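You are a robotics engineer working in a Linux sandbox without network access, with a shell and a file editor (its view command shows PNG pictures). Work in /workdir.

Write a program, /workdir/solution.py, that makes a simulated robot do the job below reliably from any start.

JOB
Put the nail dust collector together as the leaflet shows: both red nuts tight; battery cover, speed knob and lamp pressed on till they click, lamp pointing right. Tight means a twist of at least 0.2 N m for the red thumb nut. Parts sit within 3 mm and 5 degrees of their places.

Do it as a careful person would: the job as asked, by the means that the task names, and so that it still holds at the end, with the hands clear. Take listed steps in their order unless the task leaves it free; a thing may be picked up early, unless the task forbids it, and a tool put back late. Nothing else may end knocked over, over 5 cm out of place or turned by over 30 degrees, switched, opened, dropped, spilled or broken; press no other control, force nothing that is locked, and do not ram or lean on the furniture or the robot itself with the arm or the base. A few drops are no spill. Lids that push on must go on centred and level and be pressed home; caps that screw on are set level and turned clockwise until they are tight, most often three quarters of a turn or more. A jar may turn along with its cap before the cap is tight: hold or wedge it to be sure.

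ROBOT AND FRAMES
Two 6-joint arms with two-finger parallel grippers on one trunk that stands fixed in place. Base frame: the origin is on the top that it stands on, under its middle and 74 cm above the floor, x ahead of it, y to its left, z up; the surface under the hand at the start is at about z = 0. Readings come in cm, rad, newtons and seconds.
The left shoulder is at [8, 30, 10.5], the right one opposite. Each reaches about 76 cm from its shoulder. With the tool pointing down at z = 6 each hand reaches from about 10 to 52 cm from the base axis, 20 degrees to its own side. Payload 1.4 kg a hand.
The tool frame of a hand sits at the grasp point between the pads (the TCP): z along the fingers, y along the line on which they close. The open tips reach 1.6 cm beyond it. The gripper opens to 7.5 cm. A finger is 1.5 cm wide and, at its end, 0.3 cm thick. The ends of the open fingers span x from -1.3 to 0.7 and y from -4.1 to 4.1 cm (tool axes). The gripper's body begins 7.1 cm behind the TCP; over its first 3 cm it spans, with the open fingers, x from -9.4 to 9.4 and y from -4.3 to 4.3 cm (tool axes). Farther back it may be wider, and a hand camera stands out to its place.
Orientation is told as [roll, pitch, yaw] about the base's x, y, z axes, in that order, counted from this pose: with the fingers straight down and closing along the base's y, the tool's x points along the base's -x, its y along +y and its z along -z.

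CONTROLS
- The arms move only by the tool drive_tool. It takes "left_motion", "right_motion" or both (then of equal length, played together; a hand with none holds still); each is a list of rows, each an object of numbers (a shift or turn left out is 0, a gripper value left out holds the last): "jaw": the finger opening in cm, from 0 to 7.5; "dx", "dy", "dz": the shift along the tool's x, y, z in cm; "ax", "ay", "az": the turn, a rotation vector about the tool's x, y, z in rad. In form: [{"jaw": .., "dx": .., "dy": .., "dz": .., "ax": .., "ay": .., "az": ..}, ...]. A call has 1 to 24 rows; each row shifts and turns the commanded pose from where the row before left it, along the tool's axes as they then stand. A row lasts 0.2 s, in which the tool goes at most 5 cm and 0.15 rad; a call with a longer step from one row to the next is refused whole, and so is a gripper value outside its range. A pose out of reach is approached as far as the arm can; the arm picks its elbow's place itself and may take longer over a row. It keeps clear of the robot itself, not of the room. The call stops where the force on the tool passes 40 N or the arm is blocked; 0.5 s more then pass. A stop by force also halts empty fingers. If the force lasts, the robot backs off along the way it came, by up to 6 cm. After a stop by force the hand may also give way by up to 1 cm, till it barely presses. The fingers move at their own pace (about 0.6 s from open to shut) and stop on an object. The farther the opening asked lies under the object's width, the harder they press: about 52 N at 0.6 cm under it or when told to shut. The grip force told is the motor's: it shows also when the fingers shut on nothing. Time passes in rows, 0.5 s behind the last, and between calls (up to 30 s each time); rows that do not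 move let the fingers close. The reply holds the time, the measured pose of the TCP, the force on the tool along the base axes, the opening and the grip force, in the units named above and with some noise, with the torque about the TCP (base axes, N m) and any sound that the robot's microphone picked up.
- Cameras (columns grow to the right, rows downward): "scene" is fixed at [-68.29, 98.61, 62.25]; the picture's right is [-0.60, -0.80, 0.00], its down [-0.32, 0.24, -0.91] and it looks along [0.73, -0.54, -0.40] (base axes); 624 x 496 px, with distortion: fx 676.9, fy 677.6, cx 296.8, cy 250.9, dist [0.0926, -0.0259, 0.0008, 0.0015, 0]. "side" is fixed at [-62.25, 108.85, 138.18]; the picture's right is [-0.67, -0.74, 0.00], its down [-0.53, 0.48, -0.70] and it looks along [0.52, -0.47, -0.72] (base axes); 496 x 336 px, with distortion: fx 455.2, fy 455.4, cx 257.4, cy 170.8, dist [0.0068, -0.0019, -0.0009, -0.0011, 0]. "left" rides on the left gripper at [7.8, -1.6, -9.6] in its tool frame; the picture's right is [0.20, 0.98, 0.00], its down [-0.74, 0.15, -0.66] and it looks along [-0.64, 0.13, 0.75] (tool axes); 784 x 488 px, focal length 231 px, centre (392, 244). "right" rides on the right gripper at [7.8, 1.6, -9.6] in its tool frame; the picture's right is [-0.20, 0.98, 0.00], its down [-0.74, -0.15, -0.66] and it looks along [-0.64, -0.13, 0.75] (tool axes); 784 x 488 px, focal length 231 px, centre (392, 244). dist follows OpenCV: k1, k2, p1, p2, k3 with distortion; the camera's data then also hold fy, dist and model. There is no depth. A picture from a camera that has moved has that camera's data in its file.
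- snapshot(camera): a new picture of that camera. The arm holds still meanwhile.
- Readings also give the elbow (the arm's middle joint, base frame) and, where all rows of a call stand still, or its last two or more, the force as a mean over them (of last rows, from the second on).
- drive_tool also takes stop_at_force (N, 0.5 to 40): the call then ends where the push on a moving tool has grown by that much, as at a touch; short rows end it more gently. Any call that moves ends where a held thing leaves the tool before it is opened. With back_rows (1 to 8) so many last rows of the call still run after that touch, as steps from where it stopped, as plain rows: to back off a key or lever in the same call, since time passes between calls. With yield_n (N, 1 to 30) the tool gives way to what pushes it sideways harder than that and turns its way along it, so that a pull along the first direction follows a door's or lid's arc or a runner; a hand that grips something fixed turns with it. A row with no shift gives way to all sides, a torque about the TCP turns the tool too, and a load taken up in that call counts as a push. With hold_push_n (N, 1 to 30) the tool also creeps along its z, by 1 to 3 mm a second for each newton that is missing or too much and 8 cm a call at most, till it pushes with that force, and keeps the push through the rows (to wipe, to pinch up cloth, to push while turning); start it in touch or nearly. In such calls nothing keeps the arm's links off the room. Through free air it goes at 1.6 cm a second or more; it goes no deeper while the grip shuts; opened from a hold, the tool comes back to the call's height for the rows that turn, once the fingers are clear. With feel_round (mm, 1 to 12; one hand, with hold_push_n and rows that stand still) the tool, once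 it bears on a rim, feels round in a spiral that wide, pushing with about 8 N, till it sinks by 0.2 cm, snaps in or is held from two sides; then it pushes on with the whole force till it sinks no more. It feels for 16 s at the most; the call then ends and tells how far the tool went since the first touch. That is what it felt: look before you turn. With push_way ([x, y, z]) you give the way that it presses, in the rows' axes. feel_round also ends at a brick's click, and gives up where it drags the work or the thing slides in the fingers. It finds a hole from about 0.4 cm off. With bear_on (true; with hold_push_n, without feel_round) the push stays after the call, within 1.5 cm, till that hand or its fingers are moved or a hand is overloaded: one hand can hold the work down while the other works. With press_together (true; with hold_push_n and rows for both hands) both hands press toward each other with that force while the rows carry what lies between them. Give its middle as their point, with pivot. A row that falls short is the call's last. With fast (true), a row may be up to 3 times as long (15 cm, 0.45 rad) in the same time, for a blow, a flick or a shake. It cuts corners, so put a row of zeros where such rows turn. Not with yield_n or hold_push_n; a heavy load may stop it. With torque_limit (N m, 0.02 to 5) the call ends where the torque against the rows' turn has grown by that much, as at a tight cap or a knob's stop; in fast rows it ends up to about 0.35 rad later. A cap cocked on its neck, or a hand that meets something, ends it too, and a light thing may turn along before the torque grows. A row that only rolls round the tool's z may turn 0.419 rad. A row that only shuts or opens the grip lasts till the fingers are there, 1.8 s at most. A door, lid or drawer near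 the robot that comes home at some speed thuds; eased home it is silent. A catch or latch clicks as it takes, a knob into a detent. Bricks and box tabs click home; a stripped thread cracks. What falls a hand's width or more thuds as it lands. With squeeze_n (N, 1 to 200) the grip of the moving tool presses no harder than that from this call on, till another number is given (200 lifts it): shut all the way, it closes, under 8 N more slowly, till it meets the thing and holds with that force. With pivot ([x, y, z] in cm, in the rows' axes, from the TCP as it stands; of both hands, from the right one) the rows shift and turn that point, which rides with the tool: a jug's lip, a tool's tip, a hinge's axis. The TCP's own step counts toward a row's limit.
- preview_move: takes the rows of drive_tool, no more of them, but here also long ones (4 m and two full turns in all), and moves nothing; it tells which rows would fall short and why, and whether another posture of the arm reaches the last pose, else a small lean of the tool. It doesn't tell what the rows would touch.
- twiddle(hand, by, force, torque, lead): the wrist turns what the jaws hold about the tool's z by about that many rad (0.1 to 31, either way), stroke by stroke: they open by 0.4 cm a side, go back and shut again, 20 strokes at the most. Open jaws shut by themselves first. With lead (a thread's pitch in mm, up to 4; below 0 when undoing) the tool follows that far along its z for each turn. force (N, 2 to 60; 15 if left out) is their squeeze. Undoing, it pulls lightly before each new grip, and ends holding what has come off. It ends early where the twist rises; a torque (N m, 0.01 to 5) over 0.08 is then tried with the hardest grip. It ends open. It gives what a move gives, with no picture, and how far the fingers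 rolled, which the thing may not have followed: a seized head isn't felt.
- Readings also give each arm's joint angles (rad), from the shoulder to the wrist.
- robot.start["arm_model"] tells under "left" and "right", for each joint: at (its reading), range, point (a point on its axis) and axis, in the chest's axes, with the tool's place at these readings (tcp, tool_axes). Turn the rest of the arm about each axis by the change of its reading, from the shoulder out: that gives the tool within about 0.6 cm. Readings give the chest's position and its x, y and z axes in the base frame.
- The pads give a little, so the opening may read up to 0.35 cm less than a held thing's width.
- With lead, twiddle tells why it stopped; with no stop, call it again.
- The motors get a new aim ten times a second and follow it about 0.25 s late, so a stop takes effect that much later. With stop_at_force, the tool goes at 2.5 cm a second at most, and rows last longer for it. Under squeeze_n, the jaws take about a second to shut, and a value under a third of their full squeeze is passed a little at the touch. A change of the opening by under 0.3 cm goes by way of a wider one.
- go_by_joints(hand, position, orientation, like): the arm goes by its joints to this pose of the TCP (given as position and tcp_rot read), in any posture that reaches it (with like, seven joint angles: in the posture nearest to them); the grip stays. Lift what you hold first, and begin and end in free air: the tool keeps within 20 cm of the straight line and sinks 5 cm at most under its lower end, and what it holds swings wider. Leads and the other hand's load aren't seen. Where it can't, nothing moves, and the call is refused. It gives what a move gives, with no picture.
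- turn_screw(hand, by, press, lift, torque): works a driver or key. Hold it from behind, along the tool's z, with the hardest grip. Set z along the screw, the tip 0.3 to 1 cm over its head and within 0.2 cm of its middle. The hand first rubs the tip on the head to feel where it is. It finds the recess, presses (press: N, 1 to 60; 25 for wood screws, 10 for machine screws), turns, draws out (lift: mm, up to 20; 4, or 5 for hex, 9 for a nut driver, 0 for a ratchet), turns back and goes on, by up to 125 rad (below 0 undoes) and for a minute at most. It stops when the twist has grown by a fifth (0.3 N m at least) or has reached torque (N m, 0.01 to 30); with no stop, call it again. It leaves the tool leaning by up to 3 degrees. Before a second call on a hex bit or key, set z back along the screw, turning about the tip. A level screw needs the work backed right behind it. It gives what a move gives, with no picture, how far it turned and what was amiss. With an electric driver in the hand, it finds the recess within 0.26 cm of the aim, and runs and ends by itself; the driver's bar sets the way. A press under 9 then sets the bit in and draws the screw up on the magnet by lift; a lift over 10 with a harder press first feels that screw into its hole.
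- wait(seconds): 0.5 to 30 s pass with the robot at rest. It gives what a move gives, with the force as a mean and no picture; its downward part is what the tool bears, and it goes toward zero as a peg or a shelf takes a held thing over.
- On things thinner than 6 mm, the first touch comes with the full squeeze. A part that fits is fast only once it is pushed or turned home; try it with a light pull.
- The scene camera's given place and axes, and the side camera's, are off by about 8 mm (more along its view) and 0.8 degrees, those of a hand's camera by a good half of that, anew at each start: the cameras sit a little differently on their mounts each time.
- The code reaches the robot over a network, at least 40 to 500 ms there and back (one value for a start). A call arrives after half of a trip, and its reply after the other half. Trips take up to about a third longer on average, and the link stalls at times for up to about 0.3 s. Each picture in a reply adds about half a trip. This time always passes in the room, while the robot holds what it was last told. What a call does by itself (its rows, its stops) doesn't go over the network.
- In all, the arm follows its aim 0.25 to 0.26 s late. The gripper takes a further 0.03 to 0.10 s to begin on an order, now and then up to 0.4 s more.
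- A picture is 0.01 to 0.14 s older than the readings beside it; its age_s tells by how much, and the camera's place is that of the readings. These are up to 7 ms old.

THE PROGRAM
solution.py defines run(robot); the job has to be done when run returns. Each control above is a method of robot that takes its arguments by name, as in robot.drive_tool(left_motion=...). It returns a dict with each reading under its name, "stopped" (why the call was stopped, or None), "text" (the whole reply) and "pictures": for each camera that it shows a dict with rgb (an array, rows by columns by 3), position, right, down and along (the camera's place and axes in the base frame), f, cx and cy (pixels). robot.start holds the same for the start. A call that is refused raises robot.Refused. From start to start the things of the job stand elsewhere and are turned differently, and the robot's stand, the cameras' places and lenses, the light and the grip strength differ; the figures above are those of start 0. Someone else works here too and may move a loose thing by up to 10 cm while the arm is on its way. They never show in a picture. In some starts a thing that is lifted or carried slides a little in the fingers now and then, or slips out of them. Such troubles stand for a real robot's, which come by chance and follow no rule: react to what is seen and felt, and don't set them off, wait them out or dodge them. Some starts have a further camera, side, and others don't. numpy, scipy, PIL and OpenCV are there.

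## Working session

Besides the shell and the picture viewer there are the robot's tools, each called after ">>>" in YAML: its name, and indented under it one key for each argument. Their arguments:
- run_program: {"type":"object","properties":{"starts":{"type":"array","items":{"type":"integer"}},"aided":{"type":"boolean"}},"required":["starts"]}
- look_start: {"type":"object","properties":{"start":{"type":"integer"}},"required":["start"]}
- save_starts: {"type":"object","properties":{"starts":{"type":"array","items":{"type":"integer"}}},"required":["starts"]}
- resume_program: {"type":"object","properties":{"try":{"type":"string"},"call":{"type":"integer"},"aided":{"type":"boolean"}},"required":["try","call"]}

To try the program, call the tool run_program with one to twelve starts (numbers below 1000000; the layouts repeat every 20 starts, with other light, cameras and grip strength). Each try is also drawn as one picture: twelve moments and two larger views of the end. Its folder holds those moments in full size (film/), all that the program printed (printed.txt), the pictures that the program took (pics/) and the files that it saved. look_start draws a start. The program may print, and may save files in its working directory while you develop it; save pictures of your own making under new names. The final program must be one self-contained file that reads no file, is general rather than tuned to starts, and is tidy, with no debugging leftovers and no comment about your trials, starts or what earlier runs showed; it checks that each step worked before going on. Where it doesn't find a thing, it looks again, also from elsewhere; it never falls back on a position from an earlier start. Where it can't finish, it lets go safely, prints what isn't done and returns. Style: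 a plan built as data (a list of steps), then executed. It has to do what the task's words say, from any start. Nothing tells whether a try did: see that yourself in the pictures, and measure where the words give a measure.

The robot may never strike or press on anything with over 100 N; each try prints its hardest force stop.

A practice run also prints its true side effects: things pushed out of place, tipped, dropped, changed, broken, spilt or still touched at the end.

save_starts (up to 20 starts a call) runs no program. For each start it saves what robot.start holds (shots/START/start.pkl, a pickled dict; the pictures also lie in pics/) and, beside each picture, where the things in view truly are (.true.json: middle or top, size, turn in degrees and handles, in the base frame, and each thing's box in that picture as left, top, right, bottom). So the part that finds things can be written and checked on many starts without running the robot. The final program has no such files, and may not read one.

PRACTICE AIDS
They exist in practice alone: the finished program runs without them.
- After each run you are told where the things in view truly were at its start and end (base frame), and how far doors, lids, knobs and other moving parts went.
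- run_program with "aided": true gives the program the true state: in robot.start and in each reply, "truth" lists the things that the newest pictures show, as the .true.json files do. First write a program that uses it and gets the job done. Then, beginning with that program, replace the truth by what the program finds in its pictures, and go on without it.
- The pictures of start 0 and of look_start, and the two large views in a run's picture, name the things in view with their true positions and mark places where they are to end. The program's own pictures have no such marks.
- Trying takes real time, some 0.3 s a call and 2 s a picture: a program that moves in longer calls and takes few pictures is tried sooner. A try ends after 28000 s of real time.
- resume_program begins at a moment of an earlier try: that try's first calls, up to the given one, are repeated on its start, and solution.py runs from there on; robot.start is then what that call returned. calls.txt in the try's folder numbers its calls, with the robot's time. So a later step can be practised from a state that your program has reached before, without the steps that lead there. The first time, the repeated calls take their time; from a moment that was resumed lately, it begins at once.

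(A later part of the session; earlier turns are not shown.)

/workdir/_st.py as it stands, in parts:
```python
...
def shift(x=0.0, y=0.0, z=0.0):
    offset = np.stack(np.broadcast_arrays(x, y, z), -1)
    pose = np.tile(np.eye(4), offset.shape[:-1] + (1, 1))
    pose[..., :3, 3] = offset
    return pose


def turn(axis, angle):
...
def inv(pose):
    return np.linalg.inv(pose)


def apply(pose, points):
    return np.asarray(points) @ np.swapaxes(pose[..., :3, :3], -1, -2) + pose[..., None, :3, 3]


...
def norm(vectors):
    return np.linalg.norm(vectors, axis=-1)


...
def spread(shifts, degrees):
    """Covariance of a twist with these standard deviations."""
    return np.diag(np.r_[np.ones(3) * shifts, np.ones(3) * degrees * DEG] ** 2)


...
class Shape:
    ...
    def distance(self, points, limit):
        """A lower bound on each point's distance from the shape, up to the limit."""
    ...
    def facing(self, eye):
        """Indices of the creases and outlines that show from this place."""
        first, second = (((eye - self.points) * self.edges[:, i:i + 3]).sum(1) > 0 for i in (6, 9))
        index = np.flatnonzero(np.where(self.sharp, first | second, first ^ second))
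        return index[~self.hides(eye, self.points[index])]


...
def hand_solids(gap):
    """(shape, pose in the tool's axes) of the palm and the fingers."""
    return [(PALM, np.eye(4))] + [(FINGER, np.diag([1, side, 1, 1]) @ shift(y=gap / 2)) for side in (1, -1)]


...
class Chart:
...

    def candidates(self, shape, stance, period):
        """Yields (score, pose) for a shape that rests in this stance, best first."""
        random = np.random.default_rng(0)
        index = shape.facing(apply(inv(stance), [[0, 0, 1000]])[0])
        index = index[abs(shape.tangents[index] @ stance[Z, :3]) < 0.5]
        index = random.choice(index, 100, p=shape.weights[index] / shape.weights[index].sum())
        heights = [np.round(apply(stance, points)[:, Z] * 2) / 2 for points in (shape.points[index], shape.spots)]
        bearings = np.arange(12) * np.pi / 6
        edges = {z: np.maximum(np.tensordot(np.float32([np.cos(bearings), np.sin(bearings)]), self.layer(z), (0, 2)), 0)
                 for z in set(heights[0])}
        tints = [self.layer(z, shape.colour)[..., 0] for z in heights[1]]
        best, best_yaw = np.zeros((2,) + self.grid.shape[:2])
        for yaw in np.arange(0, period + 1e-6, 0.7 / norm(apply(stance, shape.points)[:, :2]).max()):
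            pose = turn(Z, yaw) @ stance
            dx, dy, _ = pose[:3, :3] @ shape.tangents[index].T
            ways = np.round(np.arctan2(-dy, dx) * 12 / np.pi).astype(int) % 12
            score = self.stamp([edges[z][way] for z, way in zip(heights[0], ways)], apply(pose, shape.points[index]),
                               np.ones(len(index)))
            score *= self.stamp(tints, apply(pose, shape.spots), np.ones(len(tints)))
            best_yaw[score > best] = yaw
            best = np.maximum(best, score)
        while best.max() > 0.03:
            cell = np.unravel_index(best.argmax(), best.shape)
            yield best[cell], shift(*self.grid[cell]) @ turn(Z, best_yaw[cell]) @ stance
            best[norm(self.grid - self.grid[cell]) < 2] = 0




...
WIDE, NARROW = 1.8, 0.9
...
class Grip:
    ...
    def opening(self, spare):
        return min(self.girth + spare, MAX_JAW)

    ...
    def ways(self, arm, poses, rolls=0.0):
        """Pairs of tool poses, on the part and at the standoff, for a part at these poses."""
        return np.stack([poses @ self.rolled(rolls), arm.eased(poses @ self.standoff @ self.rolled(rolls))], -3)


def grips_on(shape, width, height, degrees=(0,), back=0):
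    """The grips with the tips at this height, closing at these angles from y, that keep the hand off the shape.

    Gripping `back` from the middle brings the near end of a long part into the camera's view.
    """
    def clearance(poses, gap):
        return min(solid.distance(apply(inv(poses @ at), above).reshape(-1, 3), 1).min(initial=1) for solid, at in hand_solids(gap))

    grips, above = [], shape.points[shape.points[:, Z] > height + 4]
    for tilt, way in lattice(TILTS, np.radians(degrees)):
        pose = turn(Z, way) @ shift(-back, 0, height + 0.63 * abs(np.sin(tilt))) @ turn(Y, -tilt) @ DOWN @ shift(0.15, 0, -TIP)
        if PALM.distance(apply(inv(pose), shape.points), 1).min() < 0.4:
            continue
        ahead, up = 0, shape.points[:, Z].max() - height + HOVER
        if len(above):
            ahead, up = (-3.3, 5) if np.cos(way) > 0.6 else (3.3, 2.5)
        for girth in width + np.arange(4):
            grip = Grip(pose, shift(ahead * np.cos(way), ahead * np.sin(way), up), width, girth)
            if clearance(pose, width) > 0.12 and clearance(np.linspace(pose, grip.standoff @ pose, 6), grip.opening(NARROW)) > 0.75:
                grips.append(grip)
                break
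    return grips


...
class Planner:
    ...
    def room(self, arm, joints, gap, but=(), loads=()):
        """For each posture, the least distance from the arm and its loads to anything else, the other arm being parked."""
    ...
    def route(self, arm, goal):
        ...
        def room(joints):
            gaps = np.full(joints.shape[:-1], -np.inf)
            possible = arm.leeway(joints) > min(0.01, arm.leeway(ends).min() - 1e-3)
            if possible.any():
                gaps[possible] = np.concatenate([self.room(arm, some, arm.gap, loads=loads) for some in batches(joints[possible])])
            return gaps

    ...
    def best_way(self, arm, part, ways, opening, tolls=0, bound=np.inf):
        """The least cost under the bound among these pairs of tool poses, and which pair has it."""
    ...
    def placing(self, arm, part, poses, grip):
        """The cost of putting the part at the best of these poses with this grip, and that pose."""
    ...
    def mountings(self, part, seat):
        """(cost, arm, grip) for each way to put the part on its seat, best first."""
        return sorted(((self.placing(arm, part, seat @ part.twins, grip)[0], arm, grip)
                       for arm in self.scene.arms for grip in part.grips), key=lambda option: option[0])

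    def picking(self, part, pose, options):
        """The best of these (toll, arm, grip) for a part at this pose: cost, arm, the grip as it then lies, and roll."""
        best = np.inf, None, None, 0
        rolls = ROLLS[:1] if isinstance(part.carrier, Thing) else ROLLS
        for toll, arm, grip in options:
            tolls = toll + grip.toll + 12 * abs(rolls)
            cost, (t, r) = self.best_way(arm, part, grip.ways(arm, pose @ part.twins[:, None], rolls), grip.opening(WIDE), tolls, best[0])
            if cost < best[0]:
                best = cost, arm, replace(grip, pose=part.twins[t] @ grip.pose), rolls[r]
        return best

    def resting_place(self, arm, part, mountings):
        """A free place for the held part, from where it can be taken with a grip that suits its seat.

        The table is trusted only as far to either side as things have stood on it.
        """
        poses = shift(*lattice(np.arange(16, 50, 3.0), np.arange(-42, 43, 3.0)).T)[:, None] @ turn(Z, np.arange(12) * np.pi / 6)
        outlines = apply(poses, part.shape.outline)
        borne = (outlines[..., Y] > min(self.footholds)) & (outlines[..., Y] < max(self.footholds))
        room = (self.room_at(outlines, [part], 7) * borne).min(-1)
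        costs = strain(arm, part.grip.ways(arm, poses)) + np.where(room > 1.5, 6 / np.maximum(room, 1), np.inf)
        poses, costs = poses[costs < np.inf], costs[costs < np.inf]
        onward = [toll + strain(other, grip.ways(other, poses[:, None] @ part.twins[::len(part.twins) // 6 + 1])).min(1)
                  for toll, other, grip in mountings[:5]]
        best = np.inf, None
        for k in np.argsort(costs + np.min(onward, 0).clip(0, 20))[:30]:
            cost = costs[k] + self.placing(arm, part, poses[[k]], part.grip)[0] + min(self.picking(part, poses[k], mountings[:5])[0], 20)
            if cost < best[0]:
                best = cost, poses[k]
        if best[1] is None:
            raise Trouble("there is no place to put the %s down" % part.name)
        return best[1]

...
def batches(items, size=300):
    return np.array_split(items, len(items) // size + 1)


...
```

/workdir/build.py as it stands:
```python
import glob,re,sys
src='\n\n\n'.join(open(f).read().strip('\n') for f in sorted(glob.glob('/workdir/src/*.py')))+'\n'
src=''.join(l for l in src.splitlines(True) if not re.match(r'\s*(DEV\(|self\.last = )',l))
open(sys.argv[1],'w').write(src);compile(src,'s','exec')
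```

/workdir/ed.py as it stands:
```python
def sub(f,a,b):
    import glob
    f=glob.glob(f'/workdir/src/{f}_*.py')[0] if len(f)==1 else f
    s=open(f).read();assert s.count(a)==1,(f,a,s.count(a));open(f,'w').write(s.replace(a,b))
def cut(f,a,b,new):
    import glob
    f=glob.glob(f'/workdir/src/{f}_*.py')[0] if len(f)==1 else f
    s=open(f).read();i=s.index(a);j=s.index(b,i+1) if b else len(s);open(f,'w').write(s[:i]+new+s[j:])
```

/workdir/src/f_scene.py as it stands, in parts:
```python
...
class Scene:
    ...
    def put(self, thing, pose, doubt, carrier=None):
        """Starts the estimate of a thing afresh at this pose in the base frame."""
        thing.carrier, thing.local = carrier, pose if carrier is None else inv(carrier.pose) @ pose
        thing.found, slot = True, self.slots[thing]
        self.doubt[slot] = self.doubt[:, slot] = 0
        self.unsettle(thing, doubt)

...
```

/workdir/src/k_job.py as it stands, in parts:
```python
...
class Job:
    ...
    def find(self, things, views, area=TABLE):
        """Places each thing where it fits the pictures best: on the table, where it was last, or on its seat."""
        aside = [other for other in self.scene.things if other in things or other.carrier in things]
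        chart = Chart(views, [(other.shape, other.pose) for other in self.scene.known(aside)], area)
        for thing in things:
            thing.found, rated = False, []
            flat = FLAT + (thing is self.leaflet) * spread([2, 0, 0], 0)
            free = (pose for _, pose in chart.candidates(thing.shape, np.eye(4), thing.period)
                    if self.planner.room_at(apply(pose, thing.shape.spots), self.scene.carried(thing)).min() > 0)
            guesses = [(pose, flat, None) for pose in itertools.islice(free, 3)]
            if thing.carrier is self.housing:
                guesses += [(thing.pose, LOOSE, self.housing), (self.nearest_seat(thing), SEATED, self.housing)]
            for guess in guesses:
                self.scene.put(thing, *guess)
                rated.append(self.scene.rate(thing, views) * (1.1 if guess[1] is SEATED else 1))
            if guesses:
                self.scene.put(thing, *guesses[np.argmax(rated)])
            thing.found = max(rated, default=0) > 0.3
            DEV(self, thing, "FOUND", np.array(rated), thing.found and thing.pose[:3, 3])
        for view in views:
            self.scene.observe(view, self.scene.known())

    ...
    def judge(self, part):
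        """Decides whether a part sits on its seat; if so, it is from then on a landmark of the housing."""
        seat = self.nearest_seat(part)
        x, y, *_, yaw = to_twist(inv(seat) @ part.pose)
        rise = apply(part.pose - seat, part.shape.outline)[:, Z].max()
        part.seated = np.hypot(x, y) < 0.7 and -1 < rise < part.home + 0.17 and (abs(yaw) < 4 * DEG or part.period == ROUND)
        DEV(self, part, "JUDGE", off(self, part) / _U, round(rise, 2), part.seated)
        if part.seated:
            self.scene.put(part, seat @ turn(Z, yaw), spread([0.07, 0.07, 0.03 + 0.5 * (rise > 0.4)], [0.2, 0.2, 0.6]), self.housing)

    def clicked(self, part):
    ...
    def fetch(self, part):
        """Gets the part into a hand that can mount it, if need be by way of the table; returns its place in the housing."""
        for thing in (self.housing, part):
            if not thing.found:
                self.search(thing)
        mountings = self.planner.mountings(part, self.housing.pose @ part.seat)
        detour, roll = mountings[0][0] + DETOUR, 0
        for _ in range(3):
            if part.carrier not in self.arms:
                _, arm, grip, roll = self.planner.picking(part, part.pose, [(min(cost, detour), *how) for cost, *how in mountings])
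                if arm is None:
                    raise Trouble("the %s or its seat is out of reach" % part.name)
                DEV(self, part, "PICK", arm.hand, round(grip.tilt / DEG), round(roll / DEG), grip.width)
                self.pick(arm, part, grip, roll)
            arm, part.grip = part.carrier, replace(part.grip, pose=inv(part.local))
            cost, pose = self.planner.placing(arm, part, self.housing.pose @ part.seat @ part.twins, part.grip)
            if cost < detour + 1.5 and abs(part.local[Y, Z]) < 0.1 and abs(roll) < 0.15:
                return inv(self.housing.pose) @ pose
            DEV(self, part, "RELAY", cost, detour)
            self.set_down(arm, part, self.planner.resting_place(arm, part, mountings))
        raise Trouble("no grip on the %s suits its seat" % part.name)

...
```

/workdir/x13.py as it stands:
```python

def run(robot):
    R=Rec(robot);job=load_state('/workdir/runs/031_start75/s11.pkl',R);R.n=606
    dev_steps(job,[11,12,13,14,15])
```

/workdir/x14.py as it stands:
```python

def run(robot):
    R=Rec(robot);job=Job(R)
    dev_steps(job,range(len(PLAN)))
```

```bash
cd /workdir && cat > e7.py <<'EOF'
from ed import *
cut('g','    def candidates(self','        bearings =','''    def candidates(self, shape, period):
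        """Yields poses for a shape that stands on the table, best first."""
        index = shape.facing(np.array([0, 0, 1000.0]))
        index = index[abs(shape.tangents[index, Z]) < 0.5]
        index = np.random.default_rng(0).choice(index, 100, p=shape.weights[index] / shape.weights[index].sum())
        heights = [np.round(points[:, Z] * 2) / 2 for points in (shape.points[index], shape.spots)]
''')
sub('g','norm(apply(stance, shape.points)[:, :2])','norm(shape.points[:, :2])')
sub('g','pose = turn(Z, yaw) @ stance','pose = turn(Z, yaw)')
sub('g','yield best[cell], shift(*self.grid[cell]) @ turn(Z, best_yaw[cell]) @ stance','yield shift(*self.grid[cell]) @ turn(Z, best_yaw[cell])')
sub('k','(pose for _, pose in chart.candidates(thing.shape, np.eye(4), thing.period)','(pose for pose in chart.candidates(thing.shape, thing.period)')
sub('h','''        return min(solid.distance(apply(inv(poses @ at), above).reshape(-1, 3), 1).min(initial=1) for solid, at in hand_solids(gap))
''','''        return min(solid.distance(apply(inv(poses @ at), above).reshape(-1, 3), 1).min(initial=1)
                   for solid, at in hand_solids(gap))
''')
sub('h','''            if clearance(pose, width) > 0.12 and clearance(np.linspace(pose, grip.standoff @ pose, 6), grip.opening(NARROW)) > 0.75:
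''','''            way_out = np.linspace(pose, grip.standoff @ pose, 6)
            if clearance(pose, width) > 0.12 and clearance(way_out, grip.opening(NARROW)) > 0.75:
''')
sub('i','''np.concatenate([self.room(arm, some, arm.gap, loads=loads) for some in batches(joints[possible])])''','''np.concatenate([self.room(arm, some, arm.gap, loads=loads)
                                                 for some in batches(joints[possible])])''')
sub('i','''            tolls = toll + grip.toll + 12 * abs(rolls)
            cost, (t, r) = self.best_way(arm, part, grip.ways(arm, pose @ part.twins[:, None], rolls), grip.opening(WIDE), tolls, best[0])
''','''            ways, tolls = grip.ways(arm, pose @ part.twins[:, None], rolls), toll + grip.toll + 12 * abs(rolls)
            cost, (t, r) = self.best_way(arm, part, ways, grip.opening(WIDE), tolls, best[0])
''')
sub('i','''            cost = costs[k] + self.placing(arm, part, poses[[k]], part.grip)[0] + min(self.picking(part, poses[k], mountings[:5])[0], 20)
''','''            cost = costs[k] + self.placing(arm, part, poses[[k]], part.grip)[0]
            cost += min(self.picking(part, poses[k], mountings[:5])[0], 20)
''')
sub('k','''            self.scene.put(part, seat @ turn(Z, yaw), spread([0.07, 0.07, 0.03 + 0.5 * (rise > 0.4)], [0.2, 0.2, 0.6]), self.housing)
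''','''            doubt = spread([0.07, 0.07, 0.03 + 0.5 * (rise > 0.4)], [0.2, 0.2, 0.6])
            self.scene.put(part, seat @ turn(Z, yaw), doubt, self.housing)
''')
sub('k','''                _, arm, grip, roll = self.planner.picking(part, part.pose, [(min(cost, detour), *how) for cost, *how in mountings])
''','''                options = [(min(cost, detour), *how) for cost, *how in mountings]
                _, arm, grip, roll = self.planner.picking(part, part.pose, options)
''')
EOF
python e7.py && python build.py /tmp/sol.py && awk 'length>128{print FNR": "length}' /tmp/sol.py; cat > lint.py <<'EOF'
import ast,sys,collections,builtins
src=open(sys.argv[1]).read();t=ast.parse(src)
loads=collections.Counter(n.id for n in ast.walk(t) if isinstance(n,ast.Name) and isinstance(n.ctx,ast.Load))
attrs=collections.Counter(n.attr for n in ast.walk(t) if isinstance(n,ast.Attribute) and isinstance(n.ctx,ast.Load))
glob=set()
for n in t.body:
    names=[]
    if isinstance(n,(ast.FunctionDef,ast.ClassDef)): names=[n.name]
    elif isinstance(n,ast.Assign): names=[x.id for g in n.targets for x in ast.walk(g) if isinstance(x,ast.Name)]
    elif isinstance(n,(ast.Import,ast.ImportFrom)): names=[a.asname or a.name for a in n.names]
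    glob|=set(names)
    for x in names:
        if not loads[x]: print('unused global',x)
    if isinstance(n,ast.ClassDef):
        for m in n.body:
            if isinstance(m,ast.FunctionDef) and not attrs[m.name] and not m.name.startswith('__'): print('unused method',n.name,m.name)
            if isinstance(m,ast.AnnAssign) and not attrs[m.target.id]: print('unused field',n.name,m.target.id)
for n in ast.walk(t):
    if isinstance(n,ast.Attribute) and isinstance(n.ctx,ast.Store) and not attrs[n.attr]: print('unused attr',n.attr,n.lineno)
def funcs(b):
    for n in b:
        if isinstance(n,ast.FunctionDef): yield n
        elif isinstance(n,ast.ClassDef): yield from funcs(n.body)
for f in funcs(t.body):
    L={n.id for n in ast.walk(f) if isinstance(n,ast.Name) and isinstance(n.ctx,ast.Load)}
    S={n.id for n in ast.walk(f) if isinstance(n,ast.Name) and isinstance(n.ctx,ast.Store)}|{a.arg for a in ast.walk(f) if isinstance(a,ast.arg)}|{n.name for n in ast.walk(f) if isinstance(n,(ast.FunctionDef,ast.ExceptHandler)) and n is not f and n.name}
    for x in S-L-{'_','self'}: print('unused local',f.name,x)
    for x in L-S-glob-set(dir(builtins)): print('UNDEFINED',f.name,x)
EOF
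python lint.py /tmp/sol.py; grep -n "DEV\|truth\|open(\|pickle\|time\." /tmp/sol.py; grep -n "#" /tmp/sol.py; wc /tmp/sol.py
```

```text
395: 130
unused global wrap
unused global run
405:ERROR_DEVIATIONS = ERROR_UNITS * np.ravel(
799:        doubts = [np.diag(ERROR_DEVIATIONS ** 2)] * len(arms) + [np.eye(6)] * len(things)
29:# ---------------------------------------------------------------- geometry
99:# ---------------------------------------------------------------- kinematics
162:# ---------------------------------------------------------------- shapes
377:# ---------------------------------------------------------------- the arms
388:# Balls (x, y, z, radius) that cover the links, by their place in the chain.
399:# Errors of such an arm, typical and their deviation: the joints' zeros, their sag per N m and
400:# their play (degrees); then the twists of the foot, of five links and of the tool (cm, degrees).
543:# ---------------------------------------------------------------- pictures
545:# A colour is (lightness over the table's, red over green, blue over green) as logarithms: middle, leeway.
748:# ---------------------------------------------------------------- what is known of the scene
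956:# ---------------------------------------------------------------- finding things
1033:# ---------------------------------------------------------------- the parts
1127:# ---------------------------------------------------------------- planning
1131:SMALL = 2.5  # A leaning hand's camera tells the distance of a part under this radius poorly.
1335:# ---------------------------------------------------------------- moving
1436:# ---------------------------------------------------------------- the job
1471:    # Looking
1566:    # Moving
1585:    # Handling
1769:    # The kinds of step
1830:# ---------------------------------------------------------------- the plan
 1883 11003 92085 /tmp/sol.py
```

```bash
cd /workdir && grep -n -A3 "def wrap" src/a_geometry.py; grep -n "wrap(" dev_rec.py x14.py x13.py | head -3; sed -n 377,545p /tmp/sol.py; cat src/j_driver.py
```

```text
86:def wrap(angle, period=2 * np.pi):
87-    return (angle + period / 2) % period - period / 2
88-
89-
dev_rec.py:75:    return f"T{d} z{p['foot_top_z'][0]-part.seat[2,3]:.2f} yaw{wrap(p['yaw']-h['yaw'],360):.0f} tilt{p['tilt']}"
# ---------------------------------------------------------------- the arms

TIP = 1.6
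MAX_JAW = 7.5
STICKING = 0.35 * DEG
FINGER_TIP = [[0.46, 0, 1.6], [0.46, 0.26, 1.6], [-0.8, 0, 1.6], [-0.8, 0.26, 1.6]]
FINGER_WAIST = [[0.48, 0, -1.13], [0.48, 0.74, -1.13], [-2.8, 0, -1.13], [-2.8, 0.4, -1.13]]
FINGER_ROOT = [[0.5, 0, -4.8], [0.5, 2.3, -4.8], [-5.6, 0, -4.8], [-5.6, 1.8, -4.8]]
FINGER = (Shape().solid(FINGER_TIP + FINGER_WAIST).solid(FINGER_WAIST + FINGER_ROOT)
          .solid(box(3.7, 1.25, -6.9, -4.8, at=(-3.15, 1.25))))
PALM = Shape().solid(box(3.9, 4.9, -10, -6.3, at=(-3.3, 0)))
# Balls (x, y, z, radius) that cover the links, by their place in the chain.
LINK_BALLS = {
    0: [(0, 0, -7, 4.2), (2, 0, 0, 4.8)],
    1: [(0, 0, z, 4.0) for z in (6, 11, 16, 21)] + [(0, 0, 26.4, 5.5)],
    2: [(-4, 0, 3, 4.8)] + [(-6, 0, z, 3.8) for z in (8, 12, 16, 20)] + [(-6, 0, 24.5, 4.4)],
    3: [(0, 0, 7.4, 4.2), (-6, 0, 7.4, 4.4)],
    5: [(0, 0, 4.5, 3.4)],
    6: [(-3, y, -6, 4.8) for y in (-3.5, 3.5)] + [(-1, y, -1, 2.6) for y in (-3.8, 3.8)] + [(8, 0, -10.3, 3), (4, 0, -10.5, 1.5)],
}
FEET = np.array([(6.7, 30 * side + y, 4.7, 3.8) for side in SIDES.values() for y in np.linspace(-7.7, 7.7, 9)])
MAST = Shape().solid(lathe((5.5, 0), (5, 6))).solid([ring(3.5, 3.5, 3.5, 6), ring(3.5, 3.5, 3.5, 60, (-15, 0))])
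# Errors of such an arm, typical and their deviation: the joints' zeros, their sag per N m and
# their play (degrees); then the twists of the foot, of five links and of the tool (cm, degrees).
ERROR_UNITS = np.ravel([[DEG] * 6] * 3 + [[1, 1, 1, DEG, DEG, DEG]] * 7)
TYPICAL_ERRORS = ERROR_UNITS * np.ravel(
    [[0, 0.4, -0.1, 0, 0, 0], [0, 0.01, 0.05, 0.43, 0.96, 0], [-0.11, -0.03, -0.01, -0.01, -0.02, 0],
     [0.25, 0, -0.4, 0, -0.9, 0]] + [[0] * 6] * 5 + [[0.07, 0, -0.2, 0, 0, 0]])
ERROR_DEVIATIONS = ERROR_UNITS * np.ravel(
    [[0.4, 0.5, 0.6, 2.3, 1.6, 3], [0, 0.03, 0.03, 0.06, 0.08, 0], [0.03] * 6, [1, 0.45, 0.25, 0.25, 0.3, 0]]
    + [[0.12, 0.04, 0.12, 0.1, 0.1, 0.1]] * 5 + [[0.1, 0.05, 0.1, 0.17, 0.15, 0.4]])


def finger_outline(side, gap):
    """The edges of both fingers as a hand's own camera sees them."""
    blade = [(0.48, 2.28, -4.81), (0.48, 0.74, -1.13), (0.46, 0.26, 1.6), (0.43, 0, 1.6), (-0.79, 0, 1.57),
             (-4.09, 0, -2.83)]
    strokes = [(-side, [(-1.01, 2.48, -6.11), (0.53, 2.5, -6.09)] + blade), (-side, [(0.53, 2.5, -6.09), (0.51, 0, -6.22)]),
               (side, [(0.3, 2.47, -6.18)] + blade), (side, [(0.56, -3.5, -6.32), (0.57, -1.4, -6.32)])]
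    shape = Shape(0.22)
    for sign, stroke in strokes:
        for start, end in itertools.pairwise((np.array(stroke) + [0, gap / 2, 0]) * [1, sign, 1]):
            shape.line(start, end)
    return shape


def hand_solids(gap):
    """(shape, pose in the tool's axes) of the palm and the fingers."""
    return [(PALM, np.eye(4))] + [(FINGER, np.diag([1, side, 1, 1]) @ shift(y=gap / 2)) for side in (1, -1)]


def hand_probes(side, gap):
    """Balls (x, y, z, radius) in the tool's axes that stand for a hand when room is checked."""
    levels = np.array([FINGER_TIP, FINGER_WAIST, FINGER_ROOT])
    finger = np.vstack([*np.linspace(levels[0], levels[1], 4)[:-1], *np.linspace(levels[1], levels[2], 4)]) + [0, gap / 2, 0]
    palm = lattice(np.linspace(-7.2, 0.6, 5), np.linspace(-1, 1, 9) * max(4.9, gap / 2 + 2.5), [-6.3])
    points = np.vstack([finger, finger * [1, -1, 1], palm])
    return np.vstack([np.c_[points, np.zeros(len(points))], (8.4, -1.7 * side, -10.3, 2.1), (4, 0, -10.5, 1.5)])


def weight_torques(joints):
    """Torque of the arm's own weight on each joint, in N m."""
    poses = chain(np.eye(4), joints)
    at, along = [pose[..., :3, 3] for pose in poses], poses[6][..., :3, Z]
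    masses = ((1, 1.4, (at[1] + at[2]) / 2), (2, 1.0, (at[2] + at[3]) / 2), (3, 0.47, (at[3] + at[4]) / 2),
              (4, 0.4, at[4] + 3 * along), (5, 0.6, at[4] + 8 * along))
    return np.stack([sum((np.cross(centre - at[j], [0, 0, -0.098 * kg]) * poses[j][..., :3, axis]).sum(-1)
                         for link, kg, centre in masses if link >= j) for j, axis in enumerate(AXES)], -1)


def camera_pose(picture):
    pose = shift(*picture["position"])
    pose[:3, :3] = Rotation.from_matrix(np.transpose([picture[key] for key in ("right", "down", "along")])).as_matrix()
    return pose


class Arm:
    """Readings, commanded posture and calibration of one arm."""

    def __init__(self, hand, start):
        self.hand = hand
        self.foot = shift(6, 30 * SIDES[hand], 10.5)
        self.parked = posture(SIDES[hand] * 1.0, 21, 30.5, 0.41, 0, 0)
        self.errors = TYPICAL_ERRORS
        self.play = np.zeros(6)
        self.joints = self.aim = self.passed = solve(self.foot, self.read_pose(start))
        self.told_mount = self.mount = inv(self.read_pose(start)) @ camera_pose(start["pictures"][hand])
        self.nudge, self.nudged_at = np.zeros(6), self.joints
        self.blocked = np.zeros((0, 6))
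        self.note(start)

    def read_pose(self, reply):
        roll, pitch, yaw = reply[self.hand + "_tcp_rot"]
        return shift(*reply[self.hand + "_position"]) @ turn(Z, yaw) @ turn(Y, pitch) @ turn(X, roll) @ DOWN

    def note(self, reply):
        self.joints = solve(self.foot, self.read_pose(reply))
        self.gap = reply[self.hand + "_finger_gap"]
        self.squeeze = reply[self.hand + "_gripper_force"]
        self.torque = np.array(reply[self.hand + "_ft_torque"])
        self.pass_through(self.joints)

    def pass_through(self, joints):
        """Keeps track of the side of its play on which each joint lies."""
        self.play = np.clip(self.play + (joints - self.passed) / (0.13 * DEG), -1, 1)
        self.passed = joints

    @property
    def limits(self):
        """The range of the readings within which the joints truly stay off their stops."""
        return LOWEST - np.minimum(self.errors[:6], 0), HIGHEST - np.maximum(self.errors[:6], 0)

    def leeway(self, joints):
        """Angle left to the nearest joint limit; negative if the posture is impossible."""
        lowest, highest = self.limits
        return np.nan_to_num(np.minimum(joints - lowest, highest - joints), nan=-9).min(-1)

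    def top_pitch(self, joints):
        """The greatest pitch of the wrist at which the arm is sure to follow in such a posture."""
        return self.limits[1][3] - 0.04 - 0.6 * stretch(joints)

    def motor_pose(self, joints):
        return chain(self.foot, joints)[-1]

    def model(self, joints, play, errors=None):
        """Where the tool truly is when the motors read these angles."""
        zero, sag, slack, *twists = np.split(self.errors if errors is None else errors, 10, -1)
        links = [link @ from_twist(twist) for link, twist in zip(LINKS, twists)]
        return chain(self.foot, joints + zero + sag * weight_torques(joints) + slack * play, links)[-1]

    def tool_at(self, joints):
        """The model, corrected near the posture of the last picture by what that picture showed."""
        nearness = np.exp(-(norm(joints - self.nudged_at) / 0.5) ** 2)
        return self.model(joints, self.play) @ from_twist(self.nudge * nearness[..., None])

    @property
    def pose(self):
        return self.tool_at(self.joints)

    def joints_for(self, tool):
        """Motor angles that truly put the tool at this pose; NaN where it is out of reach."""
        joints = solve(self.foot, tool)
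        for _ in range(3):
            known = np.where(np.isnan(joints), self.joints, joints)
            joints = solve(self.foot, tool @ inv(self.tool_at(known)) @ self.motor_pose(known))
        return joints

    def rough_joints_for(self, tool):
        """The same within a degree, quickly."""
        zero, _, _, foot, *_, tip = np.split(self.errors, 10)
        return solve(self.foot @ from_twist(foot), tool @ inv(from_twist(tip))) - zero

    def eased(self, tool):
        """This pose, leaning outwards about the fingertips as far as the range of the wrist and the elbow demands."""
        joints = np.nan_to_num(self.rough_joints_for(tool))
        pivot = shift(*np.moveaxis(tool[..., :3, :] @ [0, 0, TIP, 1], -1, 0)) @ turn(Z, joints[..., 0])
        lean = np.maximum(1.8 * (joints[..., 3] + 0.015 - self.top_pitch(joints)), stretch(joints) - 0.15).clip(0, 0.2)
        return pivot @ turn(Y, -lean) @ inv(pivot) @ tool

    def balls(self, joints, links, as_read=False):
        """The balls that cover these links, where they truly are or else where the motors read them."""
        errors = self.errors * (not as_read)
        poses = chain(self.foot @ from_twist(errors[18:24]), joints + errors[:6])
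        return np.concatenate([carry(poses[k], np.array(LINK_BALLS[k])) for k in links], -2)


# ---------------------------------------------------------------- pictures

# A colour is (lightness over the table's, red over green, blue over green) as logarithms: middle, leeway.
# ---------------------------------------------------------------- moving

ROW_KEYS = ("dx", "dy", "dz", "ax", "ay", "az")
ROWS_PER_CALL = 24
HAND_LENGTH = 25


class Driver:
    """Turns wished-for postures into calls to the robot and keeps the arms' readings current."""

    def __init__(self, robot, arms):
        self.robot, self.arms = robot, arms
        self.clicks = []

    def call(self, control, **arguments):
        try:
            reply = getattr(self.robot, control)(**arguments)
        except self.robot.Refused as refusal:
            raise Trouble("%s was refused: %s" % (control, refusal)) from refusal
        for arm in self.arms:
            arm.note(reply)
            if arm.hand + "_motion" in arguments:
                self.clicks += [(sound, arm.pose[:3, 3]) for sound in re.findall("snap|pop", str(reply.get("heard")))]
        return reply

    def picture(self, arm):
        return View(arm, self.robot.snapshot(camera=arm.hand)["pictures"][arm.hand], self.arms)

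    def outlook(self, arm, joints):
        """A stand-in view that tells what would show from this posture."""
        moved = copy(arm)
        moved.joints = joints
        return View(moved, self.robot.start["pictures"][arm.hand], [moved])

    def follow(self, ways, pace=1.0, jaw=None, still=0, **options):
        """Leads each arm from its aim through its postures, easing in and out; returns what stopped it, if anything."""
        timed = {}
        for arm, postures in ways.items():
            knots = np.vstack([arm.aim, postures])
            if np.isnan(knots).any():
                raise Trouble("a pose is out of the %s arm's reach" % arm.hand)
            dense = np.vstack([knots[0], *np.linspace(knots[:-1], knots[1:], 11, axis=1)[:, 1:]])
            tools = arm.motor_pose(dense)
            steps = to_twist(inv(tools[:-1]) @ tools[1:])
            rows = np.max([norm(steps[:, :3]) / 4, norm(steps[:, 3:]) / 0.14, abs(np.diff(dense, axis=0)).max(1) / 0.16], 0)
            timed[arm] = dense, np.r_[0, np.cumsum(rows / np.repeat(pace * np.ones(len(knots) - 1), 10) + 1e-9)]
        count = int(np.ceil(max(clock[-1] for _, clock in timed.values())))
        shares = np.cumsum([0, 0.5] + [1] * (count - 1) + [0.5, 0.2] if count > 1 else [0, 1])
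        motions, passed = {}, {}
        for arm, (dense, clock) in timed.items():
            passed[arm] = np.transpose([np.interp(shares / shares[-1] * clock[-1], clock, joint) for joint in dense.T])
            tools = arm.motor_pose(passed[arm])
            motions[arm] = [dict(zip(ROW_KEYS, row)) for row in to_twist(inv(tools[:-1]) @ tools[1:]).tolist()] + [{}] * still
            if jaw is not None:
                motions[arm][0]["jaw"] = float(jaw)
        for first in range(0, len(shares) - 1 + still, ROWS_PER_CALL):
            for arm in ways:
                for arm.aim in passed[arm][first:first + ROWS_PER_CALL + 1]:
                    arm.pass_through(np.clip(arm.passed, arm.aim - STICKING, arm.aim + STICKING))
            reply = self.call("drive_tool", **options,
                              **{arm.hand + "_motion": rows[first:first + ROWS_PER_CALL] for arm, rows in motions.items()})
            shortfalls = re.findall(r"short by ([\d.]+) cm and ([\d.]+) rad", reply["text"])
            if reply["stopped"] or any(float(cm) + HAND_LENGTH * float(rad) > 0.6 for cm, rad in shortfalls):
                for arm in ways:
                    arm.aim = arm.joints
                return reply["stopped"] or "the robot holds the arm back"
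        return None

    def move(self, ways, **options):
        """The same through free air, where being stopped or held back is trouble and that place is shunned from then on."""
        hindrance = self.follow(ways, **options)
        for arm in ways:
            lag = to_twist(inv(arm.motor_pose(arm.joints)) @ arm.motor_pose(arm.aim))
            if norm(lag[:3]) + HAND_LENGTH * norm(lag[3:]) > 3.2:
                hindrance = "something is in the %s arm's way" % arm.hand
                self.follow({arm: arm.joints})
            arm.aim = np.clip(arm.aim, arm.joints - 2 * STICKING, arm.joints + 2 * STICKING)
            if hindrance:
                arm.blocked = np.vstack([arm.blocked, arm.joints])
        if hindrance:
            raise Trouble(hindrance)

    @staticmethod
    def line(arm, tool):
        """Postures along the straight line from the arm's aim to this true pose."""
        start = arm.tool_at(arm.aim)
        return arm.joints_for(start @ from_twist(np.linspace(0, 1, 7)[1:, None] * to_twist(inv(start) @ tool)))

    def glide(self, arm, tool):
        self.move({arm: self.line(arm, tool)}, pace=0.4)

    def settle(self, arm, tool, tolerance, tries=6):
        """Corrects for the joints' friction till the fingertips lie where this pose puts them."""
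        wanted = arm.joints_for(tool)
        for _ in range(tries):
            if norm((arm.pose - tool)[:3] @ [0, 0, TIP, 1] * [1, 1, 0.7]) < tolerance:
                break
            aim = arm.aim + 0.8 * (wanted - arm.joints)
            self.move({arm: np.clip(aim, wanted - 1.5 * STICKING, wanted + 1.5 * STICKING)})
```

```bash
cd /workdir && cat > e8.py <<'EOF'
from ed import *
sub('a','''def wrap(angle, period=2 * np.pi):
    return (angle + period / 2) % period - period / 2


''','')
s=open('dev_rec.py').read()
open('dev_rec.py','w').write(s+'''
def wrap(angle, period=2 * np.pi):
    return (angle + period / 2) % period - period / 2
''')
sub('d','''    6: [(-3, y, -6, 4.8) for y in (-3.5, 3.5)] + [(-1, y, -1, 2.6) for y in (-3.8, 3.8)] + [(8, 0, -10.3, 3), (4, 0, -10.5, 1.5)],
''','''    6: [(-3, -3.5, -6, 4.8), (-3, 3.5, -6, 4.8), (-1, -3.8, -1, 2.6), (-1, 3.8, -1, 2.6), (8, 0, -10.3, 3), (4, 0, -10.5, 1.5)],
''')
EOF
python e8.py && python build.py solution.py && python lint.py solution.py && md5sum solution.py && cp -r src src_bak34 && cp solution.py sol34.py
```

```text
unused global run
5d25a45a300d36e3e7955d20d1fa3650  solution.py
```

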